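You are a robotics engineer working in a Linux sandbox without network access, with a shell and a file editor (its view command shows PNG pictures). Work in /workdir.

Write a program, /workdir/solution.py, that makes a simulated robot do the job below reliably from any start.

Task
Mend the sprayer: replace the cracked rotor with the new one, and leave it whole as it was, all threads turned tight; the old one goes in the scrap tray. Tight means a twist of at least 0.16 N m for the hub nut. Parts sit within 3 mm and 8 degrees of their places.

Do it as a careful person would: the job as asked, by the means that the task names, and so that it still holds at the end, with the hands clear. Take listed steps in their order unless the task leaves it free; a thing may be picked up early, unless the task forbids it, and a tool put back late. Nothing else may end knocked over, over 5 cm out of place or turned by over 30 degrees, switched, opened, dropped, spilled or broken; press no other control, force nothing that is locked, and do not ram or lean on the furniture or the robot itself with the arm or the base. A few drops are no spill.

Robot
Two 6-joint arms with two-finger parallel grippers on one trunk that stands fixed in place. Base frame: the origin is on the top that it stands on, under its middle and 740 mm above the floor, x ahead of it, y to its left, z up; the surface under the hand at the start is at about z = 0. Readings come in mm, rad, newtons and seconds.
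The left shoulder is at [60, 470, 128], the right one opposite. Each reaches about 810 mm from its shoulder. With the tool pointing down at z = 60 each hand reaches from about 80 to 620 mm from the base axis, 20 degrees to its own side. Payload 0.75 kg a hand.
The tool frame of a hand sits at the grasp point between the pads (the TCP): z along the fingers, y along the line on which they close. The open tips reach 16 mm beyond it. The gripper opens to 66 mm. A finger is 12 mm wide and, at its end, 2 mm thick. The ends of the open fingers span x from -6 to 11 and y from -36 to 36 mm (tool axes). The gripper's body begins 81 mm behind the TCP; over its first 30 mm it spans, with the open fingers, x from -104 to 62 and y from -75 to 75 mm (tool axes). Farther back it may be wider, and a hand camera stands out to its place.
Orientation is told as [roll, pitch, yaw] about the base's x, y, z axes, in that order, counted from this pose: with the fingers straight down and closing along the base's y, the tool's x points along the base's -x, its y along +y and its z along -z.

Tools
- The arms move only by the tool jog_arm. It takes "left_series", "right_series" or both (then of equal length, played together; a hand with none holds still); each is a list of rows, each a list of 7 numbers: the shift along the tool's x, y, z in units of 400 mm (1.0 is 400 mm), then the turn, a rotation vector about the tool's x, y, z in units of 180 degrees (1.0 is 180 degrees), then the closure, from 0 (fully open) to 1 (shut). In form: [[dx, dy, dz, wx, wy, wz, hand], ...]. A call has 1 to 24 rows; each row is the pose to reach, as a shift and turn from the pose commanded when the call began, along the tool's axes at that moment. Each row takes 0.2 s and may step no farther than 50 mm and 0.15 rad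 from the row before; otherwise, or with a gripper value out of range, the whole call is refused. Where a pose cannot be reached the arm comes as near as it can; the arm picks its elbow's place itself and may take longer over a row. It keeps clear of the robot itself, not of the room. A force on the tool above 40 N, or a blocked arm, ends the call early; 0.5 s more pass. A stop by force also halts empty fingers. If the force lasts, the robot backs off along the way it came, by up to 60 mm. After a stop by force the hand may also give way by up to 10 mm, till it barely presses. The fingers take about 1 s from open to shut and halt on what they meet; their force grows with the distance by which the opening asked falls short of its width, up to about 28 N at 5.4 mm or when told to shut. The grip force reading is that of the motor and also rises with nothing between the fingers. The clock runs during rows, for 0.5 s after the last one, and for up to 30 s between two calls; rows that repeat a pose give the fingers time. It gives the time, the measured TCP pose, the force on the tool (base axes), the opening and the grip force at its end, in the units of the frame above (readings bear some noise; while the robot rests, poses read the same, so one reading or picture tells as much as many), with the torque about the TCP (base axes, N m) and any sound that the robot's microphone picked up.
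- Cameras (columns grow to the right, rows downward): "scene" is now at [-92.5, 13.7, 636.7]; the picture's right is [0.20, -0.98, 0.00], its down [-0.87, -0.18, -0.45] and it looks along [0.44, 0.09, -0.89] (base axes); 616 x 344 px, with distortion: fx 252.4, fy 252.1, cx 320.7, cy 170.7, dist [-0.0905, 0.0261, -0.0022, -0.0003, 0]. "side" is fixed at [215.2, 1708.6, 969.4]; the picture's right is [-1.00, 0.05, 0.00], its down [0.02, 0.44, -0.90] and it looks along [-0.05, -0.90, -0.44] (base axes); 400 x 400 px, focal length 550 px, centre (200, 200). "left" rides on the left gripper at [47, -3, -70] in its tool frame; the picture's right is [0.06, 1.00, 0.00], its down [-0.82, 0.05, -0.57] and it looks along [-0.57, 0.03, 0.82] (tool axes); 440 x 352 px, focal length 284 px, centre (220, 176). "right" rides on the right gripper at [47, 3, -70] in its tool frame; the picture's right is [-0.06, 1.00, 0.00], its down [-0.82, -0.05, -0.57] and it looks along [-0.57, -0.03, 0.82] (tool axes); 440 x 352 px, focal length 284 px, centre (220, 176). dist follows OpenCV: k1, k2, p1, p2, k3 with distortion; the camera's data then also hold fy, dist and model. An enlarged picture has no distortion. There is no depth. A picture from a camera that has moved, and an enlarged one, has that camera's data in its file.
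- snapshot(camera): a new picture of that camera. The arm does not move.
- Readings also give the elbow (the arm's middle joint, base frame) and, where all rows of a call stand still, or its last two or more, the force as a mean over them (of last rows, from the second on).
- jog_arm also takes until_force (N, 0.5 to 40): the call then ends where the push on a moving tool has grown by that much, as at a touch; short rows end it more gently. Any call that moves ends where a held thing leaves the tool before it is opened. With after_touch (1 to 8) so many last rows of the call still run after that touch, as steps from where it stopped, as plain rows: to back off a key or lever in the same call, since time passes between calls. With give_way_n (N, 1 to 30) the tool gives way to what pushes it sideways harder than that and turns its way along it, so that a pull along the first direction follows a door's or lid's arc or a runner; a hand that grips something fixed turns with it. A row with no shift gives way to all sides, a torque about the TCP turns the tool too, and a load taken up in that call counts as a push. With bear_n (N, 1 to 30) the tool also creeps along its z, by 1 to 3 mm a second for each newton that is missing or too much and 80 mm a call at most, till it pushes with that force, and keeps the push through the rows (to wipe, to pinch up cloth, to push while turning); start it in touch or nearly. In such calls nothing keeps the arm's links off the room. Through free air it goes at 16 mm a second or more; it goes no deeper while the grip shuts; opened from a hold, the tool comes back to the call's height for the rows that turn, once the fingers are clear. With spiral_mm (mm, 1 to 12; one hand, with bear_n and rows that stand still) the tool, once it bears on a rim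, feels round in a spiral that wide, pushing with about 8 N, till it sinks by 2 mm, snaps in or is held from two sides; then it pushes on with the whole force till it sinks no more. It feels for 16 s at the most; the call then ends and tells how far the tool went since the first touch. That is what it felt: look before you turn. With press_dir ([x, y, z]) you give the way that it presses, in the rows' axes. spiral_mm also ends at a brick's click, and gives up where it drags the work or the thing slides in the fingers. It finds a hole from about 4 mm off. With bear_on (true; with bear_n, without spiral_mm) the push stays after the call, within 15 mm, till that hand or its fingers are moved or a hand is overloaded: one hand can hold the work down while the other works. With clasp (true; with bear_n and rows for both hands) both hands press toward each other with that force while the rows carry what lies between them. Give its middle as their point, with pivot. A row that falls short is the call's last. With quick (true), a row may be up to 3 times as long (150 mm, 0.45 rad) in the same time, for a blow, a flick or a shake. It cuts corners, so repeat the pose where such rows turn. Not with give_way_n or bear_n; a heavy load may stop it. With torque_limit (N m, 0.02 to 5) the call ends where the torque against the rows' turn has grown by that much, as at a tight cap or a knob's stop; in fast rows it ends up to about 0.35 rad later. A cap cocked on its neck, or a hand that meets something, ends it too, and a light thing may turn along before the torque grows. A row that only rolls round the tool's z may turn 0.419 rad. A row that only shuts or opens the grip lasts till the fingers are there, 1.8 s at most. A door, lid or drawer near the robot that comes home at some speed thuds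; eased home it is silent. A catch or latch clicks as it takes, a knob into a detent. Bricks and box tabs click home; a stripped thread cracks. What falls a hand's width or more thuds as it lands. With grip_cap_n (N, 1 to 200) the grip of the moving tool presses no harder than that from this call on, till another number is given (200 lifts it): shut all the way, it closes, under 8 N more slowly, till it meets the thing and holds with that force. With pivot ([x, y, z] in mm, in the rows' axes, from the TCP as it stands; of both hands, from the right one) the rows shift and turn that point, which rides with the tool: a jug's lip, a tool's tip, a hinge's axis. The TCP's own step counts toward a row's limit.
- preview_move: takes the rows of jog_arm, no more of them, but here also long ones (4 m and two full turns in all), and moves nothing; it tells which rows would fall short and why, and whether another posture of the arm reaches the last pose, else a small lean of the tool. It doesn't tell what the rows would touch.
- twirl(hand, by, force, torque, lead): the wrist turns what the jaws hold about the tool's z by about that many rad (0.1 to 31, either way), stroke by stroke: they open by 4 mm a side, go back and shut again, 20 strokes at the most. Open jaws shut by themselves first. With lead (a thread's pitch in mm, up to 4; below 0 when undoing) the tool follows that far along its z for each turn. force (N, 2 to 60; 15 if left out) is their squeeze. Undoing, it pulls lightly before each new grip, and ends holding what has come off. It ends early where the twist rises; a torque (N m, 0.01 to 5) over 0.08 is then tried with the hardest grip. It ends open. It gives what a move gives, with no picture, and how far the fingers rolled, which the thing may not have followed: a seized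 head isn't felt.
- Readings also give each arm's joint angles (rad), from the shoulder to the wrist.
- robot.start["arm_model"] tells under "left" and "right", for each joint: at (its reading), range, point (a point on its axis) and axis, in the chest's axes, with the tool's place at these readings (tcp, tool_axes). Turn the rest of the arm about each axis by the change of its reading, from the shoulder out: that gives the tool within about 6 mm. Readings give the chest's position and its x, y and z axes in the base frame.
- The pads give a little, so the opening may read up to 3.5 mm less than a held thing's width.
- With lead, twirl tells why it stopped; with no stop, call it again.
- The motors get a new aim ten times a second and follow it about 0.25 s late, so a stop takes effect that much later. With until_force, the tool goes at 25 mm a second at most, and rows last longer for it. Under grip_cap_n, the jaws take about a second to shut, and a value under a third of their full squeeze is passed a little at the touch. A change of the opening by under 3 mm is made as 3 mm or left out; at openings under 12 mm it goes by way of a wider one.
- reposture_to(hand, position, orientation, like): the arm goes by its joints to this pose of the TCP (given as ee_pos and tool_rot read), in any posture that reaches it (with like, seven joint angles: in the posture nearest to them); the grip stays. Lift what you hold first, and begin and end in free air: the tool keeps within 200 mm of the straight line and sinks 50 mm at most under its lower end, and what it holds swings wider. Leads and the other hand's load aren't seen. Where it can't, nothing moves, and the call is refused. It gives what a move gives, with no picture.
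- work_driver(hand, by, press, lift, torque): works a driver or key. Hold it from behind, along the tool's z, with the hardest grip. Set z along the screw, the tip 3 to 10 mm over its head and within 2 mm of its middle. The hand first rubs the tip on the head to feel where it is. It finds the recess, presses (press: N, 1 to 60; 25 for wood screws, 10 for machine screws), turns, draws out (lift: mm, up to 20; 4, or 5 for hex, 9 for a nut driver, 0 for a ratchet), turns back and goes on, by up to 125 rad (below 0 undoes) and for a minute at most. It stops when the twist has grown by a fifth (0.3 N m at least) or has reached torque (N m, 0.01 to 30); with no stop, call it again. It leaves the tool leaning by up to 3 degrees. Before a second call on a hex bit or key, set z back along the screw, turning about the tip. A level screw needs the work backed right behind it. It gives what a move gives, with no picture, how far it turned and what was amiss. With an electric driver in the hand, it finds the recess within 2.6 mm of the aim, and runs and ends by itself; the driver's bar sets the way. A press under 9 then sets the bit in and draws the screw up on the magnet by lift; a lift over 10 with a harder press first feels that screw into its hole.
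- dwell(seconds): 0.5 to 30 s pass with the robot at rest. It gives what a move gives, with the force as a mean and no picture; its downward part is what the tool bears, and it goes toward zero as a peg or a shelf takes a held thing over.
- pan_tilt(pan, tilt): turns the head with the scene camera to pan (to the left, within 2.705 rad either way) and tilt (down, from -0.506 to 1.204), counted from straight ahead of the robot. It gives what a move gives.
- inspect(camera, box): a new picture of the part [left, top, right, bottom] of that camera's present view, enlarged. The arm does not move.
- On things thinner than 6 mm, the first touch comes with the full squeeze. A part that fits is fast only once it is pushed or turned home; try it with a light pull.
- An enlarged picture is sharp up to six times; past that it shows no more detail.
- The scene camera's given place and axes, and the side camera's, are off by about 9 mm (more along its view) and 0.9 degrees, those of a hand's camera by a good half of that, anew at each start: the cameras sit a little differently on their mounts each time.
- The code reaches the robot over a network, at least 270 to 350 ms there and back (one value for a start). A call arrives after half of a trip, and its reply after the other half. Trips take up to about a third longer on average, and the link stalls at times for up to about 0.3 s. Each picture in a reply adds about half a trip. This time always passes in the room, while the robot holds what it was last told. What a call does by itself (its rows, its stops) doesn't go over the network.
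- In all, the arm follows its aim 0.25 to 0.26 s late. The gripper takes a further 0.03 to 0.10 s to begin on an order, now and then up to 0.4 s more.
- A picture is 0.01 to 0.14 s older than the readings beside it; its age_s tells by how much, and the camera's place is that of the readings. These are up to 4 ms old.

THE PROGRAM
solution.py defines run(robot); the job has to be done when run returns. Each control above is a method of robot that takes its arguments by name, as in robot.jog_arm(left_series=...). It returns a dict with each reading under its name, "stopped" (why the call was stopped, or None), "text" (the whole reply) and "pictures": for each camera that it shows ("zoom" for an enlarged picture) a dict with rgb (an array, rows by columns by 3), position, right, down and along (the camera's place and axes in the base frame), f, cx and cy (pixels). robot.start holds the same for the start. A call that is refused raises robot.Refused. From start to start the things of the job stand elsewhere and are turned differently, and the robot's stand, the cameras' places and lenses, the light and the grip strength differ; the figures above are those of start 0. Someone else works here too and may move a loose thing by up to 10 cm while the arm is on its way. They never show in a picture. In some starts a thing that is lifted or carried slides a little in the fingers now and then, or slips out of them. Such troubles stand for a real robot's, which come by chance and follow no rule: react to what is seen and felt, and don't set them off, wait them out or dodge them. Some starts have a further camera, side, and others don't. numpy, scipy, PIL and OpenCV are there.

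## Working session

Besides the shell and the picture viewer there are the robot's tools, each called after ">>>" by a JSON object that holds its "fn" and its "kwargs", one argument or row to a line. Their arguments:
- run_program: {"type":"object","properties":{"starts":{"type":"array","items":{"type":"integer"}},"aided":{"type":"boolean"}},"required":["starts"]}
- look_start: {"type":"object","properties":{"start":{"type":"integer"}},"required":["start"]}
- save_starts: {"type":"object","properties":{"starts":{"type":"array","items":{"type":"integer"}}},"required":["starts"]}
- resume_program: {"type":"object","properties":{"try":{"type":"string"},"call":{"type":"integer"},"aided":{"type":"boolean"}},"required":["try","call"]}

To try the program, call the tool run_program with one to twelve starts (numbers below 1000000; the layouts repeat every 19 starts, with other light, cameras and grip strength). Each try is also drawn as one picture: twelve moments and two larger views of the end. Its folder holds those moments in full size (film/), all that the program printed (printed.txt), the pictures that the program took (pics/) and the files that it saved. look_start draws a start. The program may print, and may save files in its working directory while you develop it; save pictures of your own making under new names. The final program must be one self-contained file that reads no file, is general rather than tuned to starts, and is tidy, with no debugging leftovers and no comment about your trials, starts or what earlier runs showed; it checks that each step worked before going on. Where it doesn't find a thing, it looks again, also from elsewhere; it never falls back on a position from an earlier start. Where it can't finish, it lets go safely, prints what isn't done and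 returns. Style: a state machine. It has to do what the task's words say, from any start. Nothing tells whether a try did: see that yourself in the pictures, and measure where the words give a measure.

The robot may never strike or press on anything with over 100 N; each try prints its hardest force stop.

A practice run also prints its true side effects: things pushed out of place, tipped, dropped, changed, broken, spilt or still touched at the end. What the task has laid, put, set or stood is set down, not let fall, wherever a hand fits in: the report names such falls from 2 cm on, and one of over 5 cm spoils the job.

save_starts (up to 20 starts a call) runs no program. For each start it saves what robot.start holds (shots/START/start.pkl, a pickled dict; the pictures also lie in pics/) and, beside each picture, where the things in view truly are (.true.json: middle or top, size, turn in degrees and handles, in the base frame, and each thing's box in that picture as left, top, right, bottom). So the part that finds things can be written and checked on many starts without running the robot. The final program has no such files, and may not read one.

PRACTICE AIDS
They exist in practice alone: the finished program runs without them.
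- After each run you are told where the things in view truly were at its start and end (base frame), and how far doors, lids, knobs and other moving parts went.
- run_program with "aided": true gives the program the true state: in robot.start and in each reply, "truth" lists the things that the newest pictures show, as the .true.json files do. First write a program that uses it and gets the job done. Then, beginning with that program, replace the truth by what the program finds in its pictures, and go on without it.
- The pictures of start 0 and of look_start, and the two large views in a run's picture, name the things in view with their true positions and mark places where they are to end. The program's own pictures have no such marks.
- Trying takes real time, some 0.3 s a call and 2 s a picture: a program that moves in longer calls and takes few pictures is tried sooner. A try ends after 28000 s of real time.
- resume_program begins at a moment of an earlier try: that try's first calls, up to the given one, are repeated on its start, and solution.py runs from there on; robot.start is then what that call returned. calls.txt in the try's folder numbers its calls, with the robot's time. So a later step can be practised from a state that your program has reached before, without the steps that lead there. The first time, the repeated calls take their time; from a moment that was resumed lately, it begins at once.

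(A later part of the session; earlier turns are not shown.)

```bash
cd /workdir && wc -l src/*.py && cat src/p1.py src/p2.py
```

```text
   60 src/dbg.py
  190 src/p1.py
  318 src/p2.py
  291 src/p3.py
  537 src/p4.py
 1396 total
"""Mend the sprayer: take off nut, ring and cracked rotor, fit the new rotor, ring and nut.

Lengths are in mm, angles in rad. All seeing is done with the hand cameras. The dotted filter disc
of the sprayer serves as a calibration target, so every pose is held in a work frame in which that
disc lies level at the place where it was first seen.
"""
import itertools
from collections import Counter, namedtuple

import cv2
import numpy as np
from scipy.ndimage import distance_transform_edt, map_coordinates, maximum_filter
from scipy.optimize import least_squares
from scipy.spatial import cKDTree
from scipy.spatial.transform import Rotation

# ---------------------------------------------------------------- geometry

UP = np.array([0.0, 0.0, 1.0])
FLIP = np.diag([-1.0, 1.0, -1.0])
TURN = 2 * np.pi


def rotation(vector):
    return Rotation.from_rotvec(vector).as_matrix()


def rotvec(matrix):
    return Rotation.from_matrix(matrix).as_rotvec()


def frame(*axes):
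    """The rotation matrix that has these three axes."""
    return Rotation.from_matrix(np.array(axes).T).as_matrix()


def wrap(angle, period=TURN):
    return (angle + period / 2) % period - period / 2


def span(vector):
    """The horizontal length of a vector."""
    return np.hypot(vector[0], vector[1])


class Pose:
    def __init__(self, p=(0, 0, 0), R=np.eye(3)):
        self.p, self.R = np.array(p, float), R

    def __matmul__(self, other):
        return Pose(self.apply(other.p), self.R @ other.R)

    def inv(self):
        return Pose(-self.p @ self.R, self.R.T)

    def apply(self, points):
        return np.asarray(points) @ self.R.T + self.p

    def shifted(self, shift):
        return Pose(self.p + shift, self.R)

    def at_height(self, z):
        return Pose((self.p[0], self.p[1], z), self.R)

    def turned(self, vector, pivot=None):
        pivot = self.p if pivot is None else pivot
        turn = rotation(vector)
        return Pose(pivot + turn @ (self.p - pivot), turn @ self.R)

    @property
    def heading(self):
        return np.arctan2(-self.R[0, 1], self.R[1, 1])

    @property
    def lean(self):
        return np.arccos(np.clip(self.R[2, 2], -1, 1))


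def upright(p, heading):
    return Pose(p, rotation(UP * heading))


def downward(p, heading, tilt=0.0):
    """A tool pose with the fingers down; the camera looks toward the heading."""
    return Pose(p, rotation(UP * heading) @ FLIP @ rotation((0, tilt, 0)))


def line(start, goal, turn, step=25.0, step_turn=0.12):
    """Positions and rotations from start to goal, turning by so much about the vertical."""
    rest = rotvec(rotation(-UP * turn) @ goal.R @ start.R.T)
    count = max(np.linalg.norm(goal.p - start.p) / step, (abs(turn) + np.linalg.norm(rest)) / step_turn, 1)
    share = np.linspace(0, 1, int(np.ceil(count)) + 1)[1:, None]
    return start.p + share * (goal.p - start.p), rotation(share * UP * turn) @ rotation(share * rest) @ start.R


# ---------------------------------------------------------------- the things of the job

DISC_Z, DOT_PITCH, DOT_RINGS = 60.5, 4.8, range(4, 16)
SHOULDER_Z, STUD_TOP, THREAD_START, THREAD_PITCH = 109.0, 122.0, 118.6, 1.5
TRAY_FLOOR = 4.0

# A shape is a stack of level sections; each gives the signed distance from its edge.
ROTOR_LEVELS = np.array([0, 1.8, 4.5, 7, 10, 13, 15.4, 18.5, 22])
RING_LEVELS = np.linspace(0, 11, 5)
NUT_LEVELS = np.array([0, 4.5, 9, 13.5, 13.9, 16.8, 19.7, 22.6, 25.5, 28])
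TRAY_LEVELS = np.linspace(0, 35, 4)
SPINDLE_LEVELS = np.array([97, 103, 109, 113, 118, 122])
BORE = 12.65


def rounded_corner(a, b, radius):
    a, b = a + radius, b + radius
    return np.hypot(np.maximum(a, 0), np.maximum(b, 0)) + np.minimum(np.maximum(a, b), 0) - radius


def rotor_sections(x, y):
    r = np.hypot(x, y)
    blade = rounded_corner(abs(x) - 130.5, abs(y) - (19.0 - 0.056 * abs(x)), 9.0)
    blade = np.where((ROTOR_LEVELS > 1) & (ROTOR_LEVELS < 16), blade, np.inf)
    return np.maximum(np.minimum(blade, r - 26.1), BORE - r)


def ring_sections(x, y):
    r = np.hypot(x, y)
    return np.maximum(r - 21.0, BORE - r)


def nut_sections(x, y):
    radius = np.select([NUT_LEVELS < 13.7, NUT_LEVELS < 27], [18.83, 18.19], 15.5)
    lobes = np.select([NUT_LEVELS < 13.7, NUT_LEVELS < 27], [0.0, 1.35], 1.07)
    return np.hypot(x, y) - radius - lobes * np.cos(6 * np.arctan2(y, x))


def spindle_sections(x, y):
    return np.hypot(x, y) - np.where(SPINDLE_LEVELS <= SHOULDER_Z, 12.0, 4.0)


def tray_sections(x, y):
    return rounded_corner(abs(x) - 165.0, abs(y) - 60.0, 6.0)


# half: half length and width; period: the turn after which it looks the same (0: round);
# pad: its axis along the tool's x and the height of the pads on it; width: the opening that holds it;
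# seat: the height of its underside in the sprayer.
Part = namedtuple('Part', 'name colour levels sections half period pad width seat')
NUT = Part('hub nut', 'dark', tuple(NUT_LEVELS), nut_sections, (20, 20), TURN / 6, (0.0, 16.0), 37.5, 109.0)
RING = Part('thrust ring', 'red', tuple(RING_LEVELS), ring_sections, (21, 21), 0.0, (3.0, 11.5), 41.0, 97.0)
OLD = Part('cracked rotor', 'yellow', tuple(ROTOR_LEVELS), rotor_sections, (131, 26), np.pi, (3.0, 13.0), 51.0, 75.0)
NEW = OLD._replace(name='new rotor', colour='white')
TRAY = Part('scrap tray', 'blue', tuple(TRAY_LEVELS), tray_sections, (165, 60), np.pi, None, None, None)
SPINDLE = Part('spindle', 'dark', tuple(SPINDLE_LEVELS), spindle_sections, (12, 12), 0.0, None, None, 0.0)

# ---------------------------------------------------------------- the hand

CAMERA = np.array([47.0, 0.0, -70.0])
FINGER_X, PAD_Z = 3.7, 8.0


def finger_edges(opening, length=None):
    """Three edges of each finger that the camera sees against the background, with the finger's side."""
    edges = []
    for side in (-1, 1):
        near = np.array([FINGER_X + 5.08, side * opening / 2, 16.0])
        far, outer = near - (10.16, 0, 0), near + (0, side * 1.38, 0)
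        edges += [(near, far, side),
                  (far, far + np.array([-0.343, side * 0.094, -1]) * (length or 40) * (1.5 if length else 1), side),
                  (outer + np.array([0.2, side * 0.454, -1]) * (length or 25), outer, side)]
    return edges


def hand_points():
    """Points on the underside of fingers, camera, body and wrist, in the tool frame."""
    boxes = [(-3, 8, 35, 16), (-12, 13, 47, -10), (-21, 18, 58, -35), (-29, 23, 70, -60),
             (25, 75, 25, -48), (-104, 62, 75, -81), (-104, 85, 80, -130), (-60, 60, 60, -200)]
    return np.array([(x, y, z) for x0, x1, half, z in boxes
                     for x in np.linspace(x0, x1, 2 + (x1 - x0) // 35)
                     for y in np.linspace(-half, half, 3 + half // 30)])


HAND_POINTS = hand_points()


class Trouble(Exception):
    """A step did not work; it may be tried again."""


class Dropped(Trouble):
    """The hand no longer holds its part."""


# ---------------------------------------------------------------- seeing

class View:
    """A hand camera's picture, with the readings that go with it and the camera's pose in the work frame."""

    def __init__(self, picture, arm):
        self.rgb = picture['rgb']
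        self.K = np.array([[picture['f'], 0, picture['cx'] - 0.5], [0, picture['f'], picture['cy'] - 0.5], [0, 0, 1]])
        self.reading, self.joints, self.opening = arm.reading, arm.joints, arm.opening
        self.mount = arm.reading.inv() @ Pose(picture['position'],
                                              frame(picture['right'], picture['down'], picture['along']))
        self.arm = arm
        self.camera = arm.camera_of(self)
        self.size = np.array(self.rgb.shape[1::-1])

    def project(self, points, camera=None):
        seen = (camera or self.camera).inv().apply(np.atleast_2d(points)) @ self.K.T
        return seen[:, :2] / np.maximum(seen[:, 2:], 1.0)

    def rays(self, pixels, camera=None):
        return np.c_[pixels, np.ones(len(pixels))] @ np.linalg.inv(self.K).T @ (camera or self.camera).R.T

    def ground(self, pixels, z, camera=None):
        """Where these pixels meet the level plane at height z."""
        camera = camera or self.camera
        rays = self.rays(pixels, camera)
        return camera.p + rays * ((z - camera.p[2]) / np.minimum(rays[:, 2:], -1e-3))

    def plan(self, image, corner, cell, count, flags=cv2.INTER_LINEAR):
        """The image as seen from above, on a square of the level plane through corner."""
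        plane = np.c_[(cell, 0, 0), (0, cell, 0), corner - self.camera.p]
        return cv2.warpPerspective(image.astype(np.float32), self.K @ self.camera.R.T @ plane, (count, count),
                                   flags=flags | cv2.WARP_INVERSE_MAP)

    def sample(self, mask, pixels):
        """The mask at these pixels, false outside the picture."""
        spot = np.round(np.clip(pixels, -1, self.size)).astype(int)
        return np.pad(mask, (0, 1))[spot[:, 1], spot[:, 0]]

    def clear(self, covers=()):
        """The pixels that are hidden neither by a finger nor by one of these (part, pose) pairs."""
        hidden = np.zeros(self.rgb.shape[:2], np.uint8)
        for part, pose in covers:
            hidden[silhouette(self, part, pose)] = 1
        edges = finger_edges(self.opening + (0.0 if self.opening > 65 else 0.8), 60)
        for finger in (edges[:3], edges[3:]):
            corners = self.project([point for edge in finger for point in edge[:2]], self.arm.mount_of(self))
            cv2.fillConvexPoly(hidden, cv2.convexHull(np.round(corners).astype(np.int32)), 1)
        reach = int(round(self.K[0, 0] / 70))
        return cv2.dilate(hidden, np.ones((2 * reach + 1,) * 2, np.uint8)) == 0

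    def chroma(self):
        """Red over green, blue over green and brightness."""
        smooth = cv2.GaussianBlur(self.rgb.astype(np.float32), (0, 0), 0.9) + 6
        return smooth[..., 0] / smooth[..., 1], smooth[..., 2] / smooth[..., 1], smooth.mean(2)

    def mask(self, colour):
        red, blue, light = self.chroma()
        red, blue, light = (value / scale for value, scale in zip((red, blue, light), self.arm.balance))
        neutral = (red > np.where(light > 1.1, 0.95, 0.9)) & (red < 1.3) & (blue > 0.72) & (blue < 1.15)
        mask = {'table': (red < np.where(light > 1.1, 0.95, 0.89)) & (blue > 0.7) & (blue < 1.1) & (light > 0.22),
                'blue': (blue > 1.1) & (red < 1.05) & (light > 0.15),
                'red': red > 1.75,
                'yellow': (blue < 0.7) & (red > 0.98) & (red < 1.4) & (light > 0.25),
                'warm': (blue < 0.74) & (red > 1.0) & (red < 1.75),
                'white': neutral & (light > 0.6),
                'dark': (neutral & (light < 0.85)) | ((light < 0.3) & (red > 0.8) & (red < 1.4))}[colour]
        size = 5 if colour in ('dark', 'white') else 2 if colour == 'red' else 3
        return cv2.morphologyEx(mask.astype(np.uint8), cv2.MORPH_OPEN, np.ones((size, size), np.uint8)) > 0


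def colour_balance(views):
    """This camera's colour cast and brightness, taken from the table top."""
    samples = []
    for view in views:
        red, blue, light = view.chroma()
        table = (red < 0.92) & (blue > 0.7) & (blue < 1.1) & (light > 40) & view.clear()
        samples.append(np.c_[red[table], blue[table], light[table]])
    samples = np.vstack(samples)
    if len(samples) < 5000:
        raise Trouble('the table top is not in view')
    return np.median(samples, axis=0) / (0.76, 0.9, 1.0)


def edge_normal(view, edge, mount):
    """The ends of a finger edge in the picture and the normal that points away from the finger."""
    first, last = view.project(edge[:2], mount)
    along = (last - first) / np.linalg.norm(last - first)
    return first, last, -edge[2] * np.array([along[1], -along[0]])


def find_fingers(views):
    """Pixels on each edge of the open fingers, which stay dark while the background changes."""
    view = views[0]
    grey = np.mean([np.log(each.rgb.mean(2) + 25) for each in views], axis=0)
    grey = cv2.GaussianBlur(grey, (0, 0), 0.7)
    edges, shares = finger_edges(view.opening), np.linspace(0.15, 0.85, 12)[:, None]

    def rise(pixels, normal, reach):
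        inner, outer = (map_coordinates(grey, np.moveaxis((pixels + k * normal)[..., ::-1], -1, 0),
                                        order=1, mode='nearest') for k in (-reach, reach))
        return outer - inner

    shifts = np.array(list(itertools.product(np.arange(-11, 11.1, 0.8), np.arange(-8, 8.1, 0.8), range(-15, 16))))
    score = np.zeros(len(shifts))
    for edge in edges:
        normal = edge_normal(view, edge, view.mount)[2]
        points = edge[0] + shares[::2] * (edge[1] - edge[0]) - shifts[:, None]
        pixels = view.project(points.reshape(-1, 3), view.mount)
        score += np.minimum(rise(pixels, normal, 2.5), 0.6).reshape(len(shifts), -1).sum(1)
    mount, offsets, found = view.mount.shifted(shifts[score.argmax()]), np.arange(-4, 4.01, 0.1), []
    for edge in edges:
        first, last, normal = edge_normal(view, edge, mount)
        pixels = (first + shares * (last - first))[:, None] + offsets[:, None] * normal
        steps = rise(pixels, normal, 0.7)
        found.append((edge, pixels[np.arange(len(pixels)), steps.argmax(1)][steps.max(1) > 0.08]))
    return found


def dots_in_ring(ring):
    return 6 * ring + (ring >= 12)


def find_dots(view, centre):
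    """The pixels of small dark dots on the plane of the filter disc."""
    scale, half = 3.0, 115
    corner, count = centre - (half, half, 0), int(2 * half * scale)
    grey = np.log(np.maximum(view.plan(view.rgb.mean(2), corner, 1 / scale, count, cv2.INTER_CUBIC), 0) + 8)
    inside = view.plan(np.ones(view.rgb.shape[:2]), corner, 1 / scale, count) > 0.99
    inside = cv2.erode(inside.astype(np.uint8), np.ones((17, 17), np.uint8), borderValue=0) > 0
    fine = cv2.GaussianBlur(grey, (0, 0), 0.7 * scale)
    pit = cv2.GaussianBlur(grey, (0, 0), 1.6 * scale) - fine
    y, x = np.nonzero((pit == cv2.dilate(pit, np.ones((7, 7), np.uint8))) & (pit > 0.04) & inside)
    circle = np.round(2.3 * scale * np.exp(1j * np.arange(12) * TURN / 12))
    around = fine[y[:, None] + circle.imag.astype(int), x[:, None] + circle.real.astype(int)] - fine[y, x][:, None]
    keep = (around.min(1) > 0.07) & (around.min(1) > 0.4 * around.max(1))
    x, y = x[keep], y[keep]
    if len(x) < 8:
        return np.zeros((0, 2))
    dx = 0.5 * (pit[y, x - 1] - pit[y, x + 1]) / (pit[y, x - 1] - 2 * pit[y, x] + pit[y, x + 1] - 1e-9)
    dy = 0.5 * (pit[y - 1, x] - pit[y + 1, x]) / (pit[y - 1, x] - 2 * pit[y, x] + pit[y + 1, x] - 1e-9)
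    dots = corner + np.c_[x + dx, y + dy, np.zeros(len(x))] / scale
    return view.project(dots[cKDTree(dots).query(dots, k=3)[0][:, 2] < 7.5])


def fit_disc(view, disc, doubt):
    """The camera pose that puts the dots on the disc; doubt is how far off it may be, in steps of two degrees."""
    pixels = find_dots(view, disc.p)
    if len(pixels) < 50:
        return None

    def flat(camera):
        return disc.inv().apply(view.ground(pixels, disc.p[2], camera))[:, :2]

    def moved(camera, change):
        return camera.turned(change[:3] / 75, disc.p).shifted(change[3:])

    def refine(camera, misfit, **options):
        change = least_squares(lambda c: np.r_[misfit(flat(moved(camera, c))), 0.03 * c], np.zeros(6),
                               max_nfev=12, **options).x
        return moved(camera, change)

    grid = np.fft.fftfreq(256, 1 / 256)
    radius = np.hypot(grid[:, None], grid)
    dotted = (radius > DOT_PITCH * (DOT_RINGS[0] - 0.5)) & (radius < DOT_PITCH * (DOT_RINGS[-1] + 0.5))
    rings = np.fft.rfft2(np.where(dotted, np.cos(TURN * radius / DOT_PITCH), -0.5))
    tilts, reach, guesses = np.radians(2.0) * np.arange(-doubt, doubt + 1), 12 + 8 * doubt, []
    for tilt in itertools.product(tilts, tilts, [0]):
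        camera = view.camera.turned(tilt, disc.p)
        for scale in 1 + 0.025 * np.arange(-doubt - 1, doubt + 2):
            cells = np.clip(np.round(flat(camera) * scale + 128), 0, 255).astype(int)
            image = np.zeros((256, 256))
            image[cells[:, 0], cells[:, 1]] = 1
            score = np.fft.irfft2(np.fft.rfft2(image) * rings)[128 - reach:129 + reach, 128 - reach:129 + reach]
            shift = np.array([*np.unravel_index(score.argmax(), score.shape), reach]) - reach
            guesses.append((score.max(), Pose(disc.p + scale * (camera.p - disc.p) - disc.R @ shift, camera.R)))
    model = np.concatenate([DOT_PITCH * k * np.exp(1j * np.arange(dots_in_ring(k)) * TURN / dots_in_ring(k))
                            for k in DOT_RINGS])
    model = cKDTree(np.c_[model.real, model.imag])
    for _, camera in sorted(guesses, key=lambda guess: -guess[0])[:6]:
        for slack in (0.6, 0.4, 0.25):
            ring = np.clip(np.round(np.linalg.norm(flat(camera), axis=1) / DOT_PITCH), DOT_RINGS[0], DOT_RINGS[-1])
            camera = refine(camera, lambda dots: np.linalg.norm(dots, axis=1) - ring * DOT_PITCH,
                            loss='cauchy', f_scale=slack)
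        turns, angles = np.radians(np.arange(-180, 180, 0.25)), np.arctan2(*flat(camera).T[::-1])
        turn = turns[np.cos(dots_in_ring(ring) * (angles + turns[:, None])).sum(1).argmax()]
        camera = camera.turned(UP * turn, disc.p)
        for slack in (1.5, 0.8, 0.5):
            gap, match = model.query(flat(camera))
            camera = refine(camera, lambda dots: (dots - model.data[match])[gap < slack].ravel())
        if (model.query(flat(camera))[0] < 0.5).sum() > max(45, 0.75 * len(pixels)):
            return camera
    return None


def border(view, mask, clear):
    """The pixels on the edge of a mask, away from what is hidden, and the normals that point out of it."""
    contours = cv2.findContours(mask.astype(np.uint8), cv2.RETR_LIST, cv2.CHAIN_APPROX_NONE)[0]
    points = np.vstack([np.zeros((0, 2), int)] + [contour[:, 0] for contour in contours if len(contour) > 20])
    points = points[(points > 4).all(1) & (points < view.size - 5).all(1) & view.sample(clear, points)]
    slope = np.gradient(cv2.GaussianBlur(mask.astype(np.float32), (0, 0), 1.8))
    normals = -np.stack(slope[::-1], axis=-1)[points[:, 1], points[:, 0]]
    normals /= np.linalg.norm(normals, axis=1, keepdims=True) + 1e-9
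    return points + 0.5 * normals, normals


def steepest(view, points, normals, reach):
    """The strongest change of colour along each normal, where there is one."""
    offsets = np.arange(-reach - 0.75, reach + 0.76, 0.25)
    across = (points[:, None] + offsets[:, None] * normals[:, None])[..., ::-1].transpose(2, 0, 1)
    smooth = np.sqrt(cv2.GaussianBlur(view.rgb.astype(np.float32), (0, 0), 0.7) + 20)
    colours = np.stack([map_coordinates(smooth[..., k], across, order=1, mode='nearest') for k in range(3)], axis=-1)
    steps = np.linalg.norm(colours[:, 6:] - colours[:, :-6], axis=2)
    return (points + offsets[steps.argmax(1) + 3, None] * normals)[steps.max(1) > 0.5]


def outside(view, pixels, part, pose):
    """How far these pixels lie outside the part's silhouette, in pixels."""
    camera = pose.inv() @ view.camera
    rays = view.rays(pixels, camera)
    depth = (np.array(part.levels) - camera.p[2]) / np.where(abs(rays[:, 2:]) < 1e-3, 1e-3, rays[:, 2:])
    distance = part.sections(camera.p[0] + depth * rays[:, :1], camera.p[1] + depth * rays[:, 1:2])
    return np.where(depth > 1, distance * view.K[0, 0] / np.maximum(depth, 1), 1e3).min(1)


def silhouette(view, part, pose):
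    """The mask of the part at this pose."""
    box = view.project(pose.apply(list(itertools.product(*[(-h, h) for h in part.half], (0, part.levels[-1])))))
    low, high = (np.clip(corner, 0, view.size).astype(int) for corner in (box.min(0) - 6, box.max(0) + 6))
    mask = np.zeros(view.size[::-1], bool)
    if (high - low > 6).all():
        count = (high - low) // 3
        centres = [first + (np.arange(n) + 0.5) * (last - first) / n - 0.5 for first, last, n in zip(low, high, count)]
        gaps = outside(view, np.stack(np.meshgrid(*centres), axis=-1).reshape(-1, 2), part, pose)
        mask[low[1]:high[1], low[0]:high[0]] = cv2.resize(np.clip(gaps, -6, 6).reshape(count[::-1]), tuple(high - low)) < 0
    return mask


# Shares: of the outline that lies on an edge, of the silhouette that has the part's colour, of the same just
# outside it, and of the part that is in view.
Sighting = namedtuple('Sighting', 'pose edged fill spill seen')


def fit_part(view, part, guess, doubt, covers=()):
    """Fit the part's silhouette to the picture; doubt holds the guess's errors along and about the part's axes."""
    mask, clear = view.mask(part.colour), view.clear(covers)
    middle, doubt = Pose(UP * part.levels[-1] / 2), np.array(doubt, float)
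    per_mm = view.K[0, 0] / np.linalg.norm(guess.p - view.camera.p)

    def placed(change):
        return guess @ middle @ Pose(change[:3] * doubt[:3], rotation(change[3:] * doubt[3:])) @ middle.inv()

    def refine(change, pixels, slack):
        def misfit(trial):
            gaps = outside(view, pixels, part, placed(trial)) / slack
            return np.r_[gaps / np.sqrt(1 + gaps ** 2) * max(0.7, slack / 3), trial]

        pixels = pixels[abs(outside(view, pixels, part, placed(change))) < 2.5 * slack][::2]
        return least_squares(misfit, change, max_nfev=12, ftol=1e-4).x if len(pixels) > 10 else change

    def polish(change):
        for reach, slack in ((4, 2.0), (2.5, 1.0), (2, 0.8)):
            change = refine(change, steepest(view, *border(view, silhouette(view, part, placed(change)), clear), reach), slack)
        pose = placed(change)
        shape = silhouette(view, part, pose)
        points, normals = border(view, shape, clear)
        edged = (abs(outside(view, steepest(view, points, normals, 3.5), part, pose)) < 1.2).sum() / max(len(points), 40)
        around = distance_transform_edt(~shape)
        body, rim = shape & clear, (around > 2) & (around < 7) & clear
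        x, y = np.meshgrid(*[np.linspace(-h, h, 25) for h in part.half])
        top = np.c_[x.ravel(), y.ravel(), np.full(x.size, part.levels[-2])]
        top = top[part.sections(top[:, :1], top[:, 1:2]).min(1) < 0]
        return Sighting(pose, edged, mask[body].sum() / max(body.sum(), 1), mask[rim].sum() / max(rim.sum(), 1),
                        view.sample(clear, view.project(pose.apply(top))).mean())

    edge, change = border(view, mask, clear)[0], np.zeros(6)
    for slack in (max(6.0, 4 * per_mm), max(3.0, 1.5 * per_mm)):
        change = refine(change, edge, slack)
    sighting = polish(change)
    return sighting if sighting.edged > 0.85 else max(sighting, polish(np.zeros(6)), key=lambda each: each.edged)


def footprints(view, part, around, reach, count=3):
    """The most likely level poses of the part within reach of a point, by its colour and footprint."""
    cell, margin = (2.0 if part.half[0] < 50 else 4.0), part.half[0] + 12
    size = 2 * int((reach + margin) / cell) + 1
    corner = around + (-(size // 2) * cell, -(size // 2) * cell, 0.6 * part.levels[-1])
    evidence = view.plan((2.0 * view.mask(part.colour) - 1) * view.clear(), corner, cell, size)
    axis = np.arange(-int(margin / cell), int(margin / cell) + 1) * cell
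    spots = axis + 1j * axis[:, None]
    headings = np.radians(np.arange(0, 180, 3)) if part.period == np.pi else np.zeros(1)
    scores = []
    for heading in headings:
        local = (spots * np.exp(-1j * heading))[..., None]
        gap = part.sections(local.real, local.imag).min(-1)
        inner, rim = gap < 0, (gap > 3) & (gap < 12)
        scores.append(cv2.filter2D(evidence, -1, (inner / inner.sum() - 0.5 * rim / rim.sum()).astype(np.float32),
                                   borderType=cv2.BORDER_CONSTANT))
    best, which, poses = np.max(scores, axis=0), np.argmax(scores, axis=0), []
    rows, columns = np.indices(best.shape)
    best[np.hypot(rows - size // 2, columns - size // 2) * cell > reach] = -1
    while len(poses) < count and best.max() > 0.3:
        row, column = np.unravel_index(best.argmax(), best.shape)
        poses.append(upright((corner[0] + column * cell, corner[1] + row * cell, around[2]),
                             headings[which[row, column]]))
        best[np.hypot(rows - row, columns - column) * cell < part.half[1] + 10] = -1
    return poses


def ring_spots(view):
    """Where the red ring may be, the spots with most wood and yellow around them first."""
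    _, _, stats, centres = cv2.connectedComponentsWithStats((view.mask('red') & view.clear()).astype(np.uint8))
    spots = view.ground(centres[1:][stats[1:, cv2.CC_STAT_AREA] >= 8], RING.seat + 5)
    spots[:, 2] = DISC_Z
    warmth = np.array([view.plan(view.mask('warm'), spot - (130, 130, 0), 4.0, 65).mean() for spot in spots])
    return [spots[i] for i in np.argsort(-warmth)[:3] if warmth[i] > 0.05]
```

```bash
cd /workdir && cat src/p3.py
```

```text
# ---------------------------------------------------------------- moving

class Chain:
    """The kinematics of one arm."""

    def __init__(self, start, side):
        model = start['arm_model'][side]
        chest = Pose(start['chest position'], frame(*start['chest axes']))
        self.used = [i for i, (low, high) in enumerate(model['range']) if high > low]
        self.at = np.array(model['at'])[self.used]
        self.low, self.high = np.array(model['range'])[self.used].T
        self.points = chest.apply(np.array(model['point'])[self.used])
        self.axes = np.array(model['axis'])[self.used] @ chest.R.T
        self.axes /= np.linalg.norm(self.axes, axis=1, keepdims=True)
        self.tool = chest @ Pose(model['tcp'], frame(*model['tool_axes']))

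    def forward(self, joints, with_jacobian=False):
        link, axes, points = Pose(), [], []
        for axis, point, turn in zip(self.axes, self.points, rotation(self.axes * (joints - self.at)[:, None])):
            axes.append(link.R @ axis)
            points.append(link.apply(point))
            link = link @ Pose(point - turn @ point, turn)
        tool = link @ self.tool
        if with_jacobian:
            return tool, np.hstack([np.cross(axes, tool.p - np.array(points)) / 200, axes]).T
        return tool

    def inverse(self, goal, joints):
        for _ in range(30):
            tool, jacobian = self.forward(joints, True)
            error = np.r_[(goal.p - tool.p) / 200, rotvec(goal.R @ tool.R.T)]
            if abs(error).max() < 1e-4:
                return joints
            step = np.linalg.solve(jacobian.T @ jacobian + 1e-5 * np.eye(6), jacobian.T @ error)
            joints = joints + step * min(1, 0.4 / abs(step).max())
        return None


class Arm:
    """One arm with its camera. It learns the errors of its joint readings and of its camera's mount."""

    # Joint offsets, shift and turn of the camera on its mount, shift and turn of the disc from where it first seemed.
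    ERRORS = np.r_[[0.03] * 6, 3.0, 3.0, 4.5, [0.006] * 3, 30.0, 30.0, 4.0, 0.1]

    def __init__(self, robot, side):
        self.robot, self.side = robot, side
        self.chain = Chain(robot.start, side)
        self.shoulder = self.chain.points[1]
        self.outward, self.sense = np.sign(self.shoulder[1]), np.sign(self.chain.axes[0, 2])
        self.errors, self.nudge, self.balance = np.zeros(len(self.ERRORS)), Pose(), np.array([1.0, 1.0, 120.0])
        self.open_view, self.fingers, self.first_disc, self.disc_fits = None, [], Pose(), []
        self.closure, self.part, self.hold = 0.0, None, None
        self.note(robot.start)

    def note(self, reply):
        side = self.side
        self.reading = Pose(reply[side + '_ee_pos'], Rotation.from_euler('xyz', reply[side + '_tool_rot']).as_matrix() @ FLIP)
        self.joints = np.array(reply[side + '_joint angles'])[self.chain.used]
        self.opening = reply[side + '_opening']
        self.force, self.moment = np.array(reply[side + '_ft_force']), np.array(reply[side + '_moment'])
        self.stopped = reply.get('stopped')
        self.pose = self.nudge @ self.corrected(self, self.errors)

    def corrected(self, state, errors):
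        bend = self.chain.forward(state.joints + errors[:6]) @ self.chain.forward(state.joints).inv()
        return bend @ state.reading

    def mount_of(self, view, errors=None):
        errors = self.errors if errors is None else errors
        return view.mount.turned(errors[9:12], CAMERA).shifted(errors[6:9])

    def camera_of(self, view):
        return self.nudge @ self.corrected(view, self.errors) @ self.mount_of(view)

    def look(self):
        return View(self.robot.snapshot(camera=self.side)['pictures'][self.side], self)

    def zoom(self, view, point, radius):
        """A new picture of the part of the present view that shows a sphere around a point."""
        share = radius * view.K[0, 0] / np.linalg.norm(point - view.camera.p) / (view.size[1] / 2)
        half = view.size / 2 * min(share, 1)
        middle = np.clip(view.project(point)[0], half, view.size - half)
        box = [int(value) for value in (*(middle - half), *(middle + half))]
        return View(self.robot.inspect(camera=self.side, box=box)['pictures']['zoom'], self)

    def disc(self, errors=None):
        """Where the disc lies for this arm."""
        errors = self.errors if errors is None else errors
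        return self.first_disc.shifted(errors[12:15]).turned(UP * errors[15])

    def calibrate(self):
        """Find the errors that best explain the finger edges and all sights of the disc."""
        def misfit(scaled):
            errors, gaps = scaled * self.ERRORS, [scaled]
            mount = self.mount_of(self.open_view, errors)
            for edge, pixels in self.fingers:
                first, _, normal = edge_normal(self.open_view, edge, mount)
                gaps.append(np.arcsinh((pixels - first) @ normal) / 1.2)
            for view, seen in self.disc_fits:
                error = self.disc(errors).inv() @ self.corrected(view, errors) @ self.mount_of(view, errors) @ seen
                gaps += [error.p / 0.7, rotvec(error.R) / 0.005]
            return np.concatenate(gaps)

        self.errors = least_squares(misfit, self.errors / self.ERRORS, max_nfev=20).x * self.ERRORS
        self.anchor(self.nudge)

    def anchor(self, nudge):
        """Set the step from this arm's own frame to the work frame."""
        self.nudge = nudge
        self.pose = nudge @ self.corrected(self, self.errors)

    def solve(self, goal, joints=None):
        """The joint readings for a pose in the work frame, near the given ones; None if out of reach."""
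        joints = self.joints if joints is None else joints
        rest = self.reading.inv() @ self.chain.forward(self.joints)
        found = self.chain.inverse(self.nudge.inv() @ goal @ rest, joints + self.errors[:6])
        if found is None or found[2] < 0.2:
            return None
        found = found - self.errors[:6]
        return found if (found > self.chain.low + 0.04).all() and (found < self.chain.high - 0.04).all() else None

    def posture(self, goal):
        """The joint readings for a pose anywhere, with the elbow up; None if out of reach."""
        bearing = np.arctan2(*(goal.p - self.shoulder)[1::-1])
        return self.solve(goal, np.array([self.sense * bearing, 0.3, 1.5, 0, 1.3, self.sense * wrap(bearing - goal.heading)]))

    def at_ease(self, goal):
        """Whether the arm reaches this pose with some bend left in the elbow and some roll in the wrist."""
        joints = self.posture(goal)
        return joints is not None and joints[2] > 0.38 and abs(joints[-1]) < 2.85

    def trace(self, legs):
        """The joint readings along legs of (start, goal, turn); None if some pose is out of reach."""
        joints, traced = self.joints, []
        for leg in legs:
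            traced.append([])
            for p, R in zip(*line(*leg)):
                joints = self.solve(Pose(p, R), joints)
                if joints is None:
                    return None
                traced[-1].append(joints)
        return traced

    def send(self, steps, **options):
        """Run rows of (shift, turn) in the tool's axes."""
        rows = [[float(value) for value in (*np.divide(shift, 400), *np.divide(turn, np.pi), self.closure)]
                for shift, turn in steps]
        self.note(self.robot.jog_arm(**{self.side + '_series': rows}, **options))

    def follow(self, traced):
        origin = self.chain.forward(self.joints)
        for leg in traced:
            for first in range(0, len(leg), 22):
                poses = [self.chain.forward(joints) for joints in leg[first:first + 22]]
                steps = [origin.inv() @ pose for pose in poses]
                self.send([(step.p, rotvec(step.R)) for step in steps])
                origin = poses[-1]
                self.check_hold()
                if self.stopped:
                    raise Trouble('the %s arm was stopped: %s' % (self.side, self.stopped))

    def shift(self, shift, turn=(0, 0, 0), step=10.0, **options):
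        """A short straight move, given in the work frame's axes."""
        shift, turn = np.array(shift, float) @ self.pose.R, np.array(turn, float) @ self.pose.R
        count = int(min(np.ceil(max(np.linalg.norm(shift) / step, np.linalg.norm(turn) / 0.1, 1)), 24))
        self.send([(shift * i / count, turn * i / count) for i in range(1, count + 1)], **options)

    def toward(self, goal, gain=1.0, **options):
        self.shift(gain * (goal.p - self.pose.p), gain * rotvec(goal.R @ self.pose.R.T), **options)

    def settle(self, goal, across=1.0, along=2.0, tries=6):
        """Work off what sag and friction leave between the tool and the goal."""
        for _ in range(tries):
            gap = goal.p - self.pose.p
            if span(gap) < across and abs(gap[2]) < along and np.linalg.norm(rotvec(goal.R @ self.pose.R.T)) < 0.025:
                return
            self.toward(goal, 0.75)

    def roll(self, angle, step=0.4, rest=0, **options):
        count = int(np.ceil(abs(angle) / step))
        self.send([((0, 0, 0), (0, 0, angle * min(i + 1, count) / count)) for i in range(count + rest)], **options)

    def grip(self, closure):
        self.closure = closure
        self.send([((0, 0, 0), (0, 0, 0))] * 2)

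    def release(self, closure=0.0):
        self.part = self.hold = None
        self.grip(closure)

    def check_hold(self):
        if self.part and self.opening < self.part.width - 14:
            raise Dropped('the %s left the %s hand' % (self.part.name, self.side))

    def points(self):
        """Points on the hand and on what it holds, in the tool frame."""
        if not self.part:
            return HAND_POINTS
        length, width = self.part.half
        corners = [(x, y, 0) for x in np.linspace(-length, length, 2 + length // 12) for y in (-width, width)]
        return np.vstack([HAND_POINTS, self.hold.apply(corners)])


class Room:
    """How high things may stand on each spot of the table: lines of sight to the table top carve the space."""

    CELL, CORNER, SHAPE, TALL, LOW = 10.0, np.array([-300.0, -700.0]), (120, 140), 280.0, 40.0

    def __init__(self):
        self.spots = self.CORNER + np.moveaxis(np.indices(self.SHAPE), 0, -1) * self.CELL
        self.carved = np.full(self.SHAPE, self.TALL)
        self.mast = np.where(self.distance((0, 0)) < 40, 700.0, 0.0)
        self.views, self.sprayer, self.sprayer_top = [], None, NUT.seat + NUT.levels[-1]
        self.update()

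    def distance(self, point):
        return np.linalg.norm(self.spots - point[:2], axis=-1)

    def rebuild(self):
        self.carved[:] = self.TALL
        for view in self.views:
            if view.arm.disc_fits:
                view.camera = view.arm.camera_of(view)
                self.carve(view)
        self.update()

    def carve(self, view):
        free = ((view.mask('table') | view.mask('blue')) & view.clear()).astype(np.uint8)
        free = cv2.erode(free, np.ones((5, 5), np.uint8)) > 0
        flat = self.spots.reshape(-1, 2)
        for z in np.arange(0, min(self.TALL, view.camera.p[2] - 60), 10.0):
            seen = view.sample(free, view.project(np.c_[flat, np.full(len(flat), z)])).reshape(self.SHAPE)
            self.carved[seen] = np.minimum(self.carved[seen], z)

    def update(self):
        heights = self.carved.copy()
        if self.sprayer:
            local = abs((self.spots - self.sprayer.p[:2]) @ self.sprayer.R[:2, :2])
            radius = self.distance(self.sprayer.p)
            heights[radius < 135] = np.minimum(heights[radius < 135], DISC_Z + 5)
            heights[(local[..., 0] < 135) & (local[..., 1] < 22)] = RING.seat
            heights[radius < 22] = self.sprayer_top
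        self.heights = maximum_filter(np.maximum(heights, self.mast), size=5)

    def intrusion(self, points, floor=LOW):
        """How deep these points reach into what may stand there, with a margin; the last axis but one is a body."""
        cells = np.clip(np.round((points[..., :2] - self.CORNER) / self.CELL), 0, np.array(self.SHAPE) - 1).astype(int)
        heights = np.maximum(self.heights[cells[..., 0], cells[..., 1]], floor)
        return np.clip((heights + 6 - points[..., 2]).max(-1), 0, 100)

    def route(self, arm, goal):
        """Joint readings along the lowest short way to the goal that keeps hand and load clear."""
        start, body, ways = arm.pose, arm.points(), []
        shortest = wrap(goal.heading - start.heading)
        end = arm.posture(goal)
        if end is None:
            raise Trouble('the %s arm cannot reach that far' % arm.side)
        swing, *_, roll = end - arm.joints
        turn = shortest + TURN * np.round((arm.sense * (swing - roll) - shortest) / TURN)
        middle = (start.p + goal.p) / 2
        stops = [None, start.p, goal.p] + [middle + (x, y, 0) for x, y in itertools.product(range(-180, 181, 45), repeat=2)]
        for height, stop in itertools.product((0, 90, 125, 160, 195, 250, 325), stops):
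            if 0 < height <= min(start.p[2], goal.p[2]):
                continue
            first, last = start.at_height(max(start.p[2], height)), goal.at_height(max(goal.p[2], height))
            ends = [first, last] if stop is None else [first] + [Pose((*stop[:2], pose.p[2]), pose.R) for pose in (first, last)] + [last]
            poses = [start] + ends + [goal]
            legs = [(a, b, turn if i == len(ends) // 2 else 0.0) for i, (a, b) in enumerate(zip(poses, poses[1:]))]
            legs = [leg for leg in legs if np.linalg.norm(leg[1].p - leg[0].p) > 0.5 or leg[0].R is not leg[1].R]
            ways.append((sum(np.linalg.norm(b.p - a.p) + 30 for a, b, _ in legs), legs))
        best, least = None, np.inf
        for length, legs in sorted(ways, key=lambda way: way[0]):
            if length >= least:
                break
            cost = length + 20 * sum(self.intrusion(p[:, None] + body @ R.transpose(0, 2, 1)).sum()
                                     for p, R in (line(*leg) for leg in legs))
            traced = arm.trace(legs) if cost < least else None
            if traced:
                best, least = traced, cost
        if best is None:
            raise Trouble('the %s arm finds no way there' % arm.side)
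        return best

    def travel(self, arm, goal):
        arm.follow(self.route(arm, goal))

    def open_space(self):
        """The distance of each spot from the nearest one that is not bare table."""
        return distance_transform_edt(self.carved == 0) * self.CELL
```

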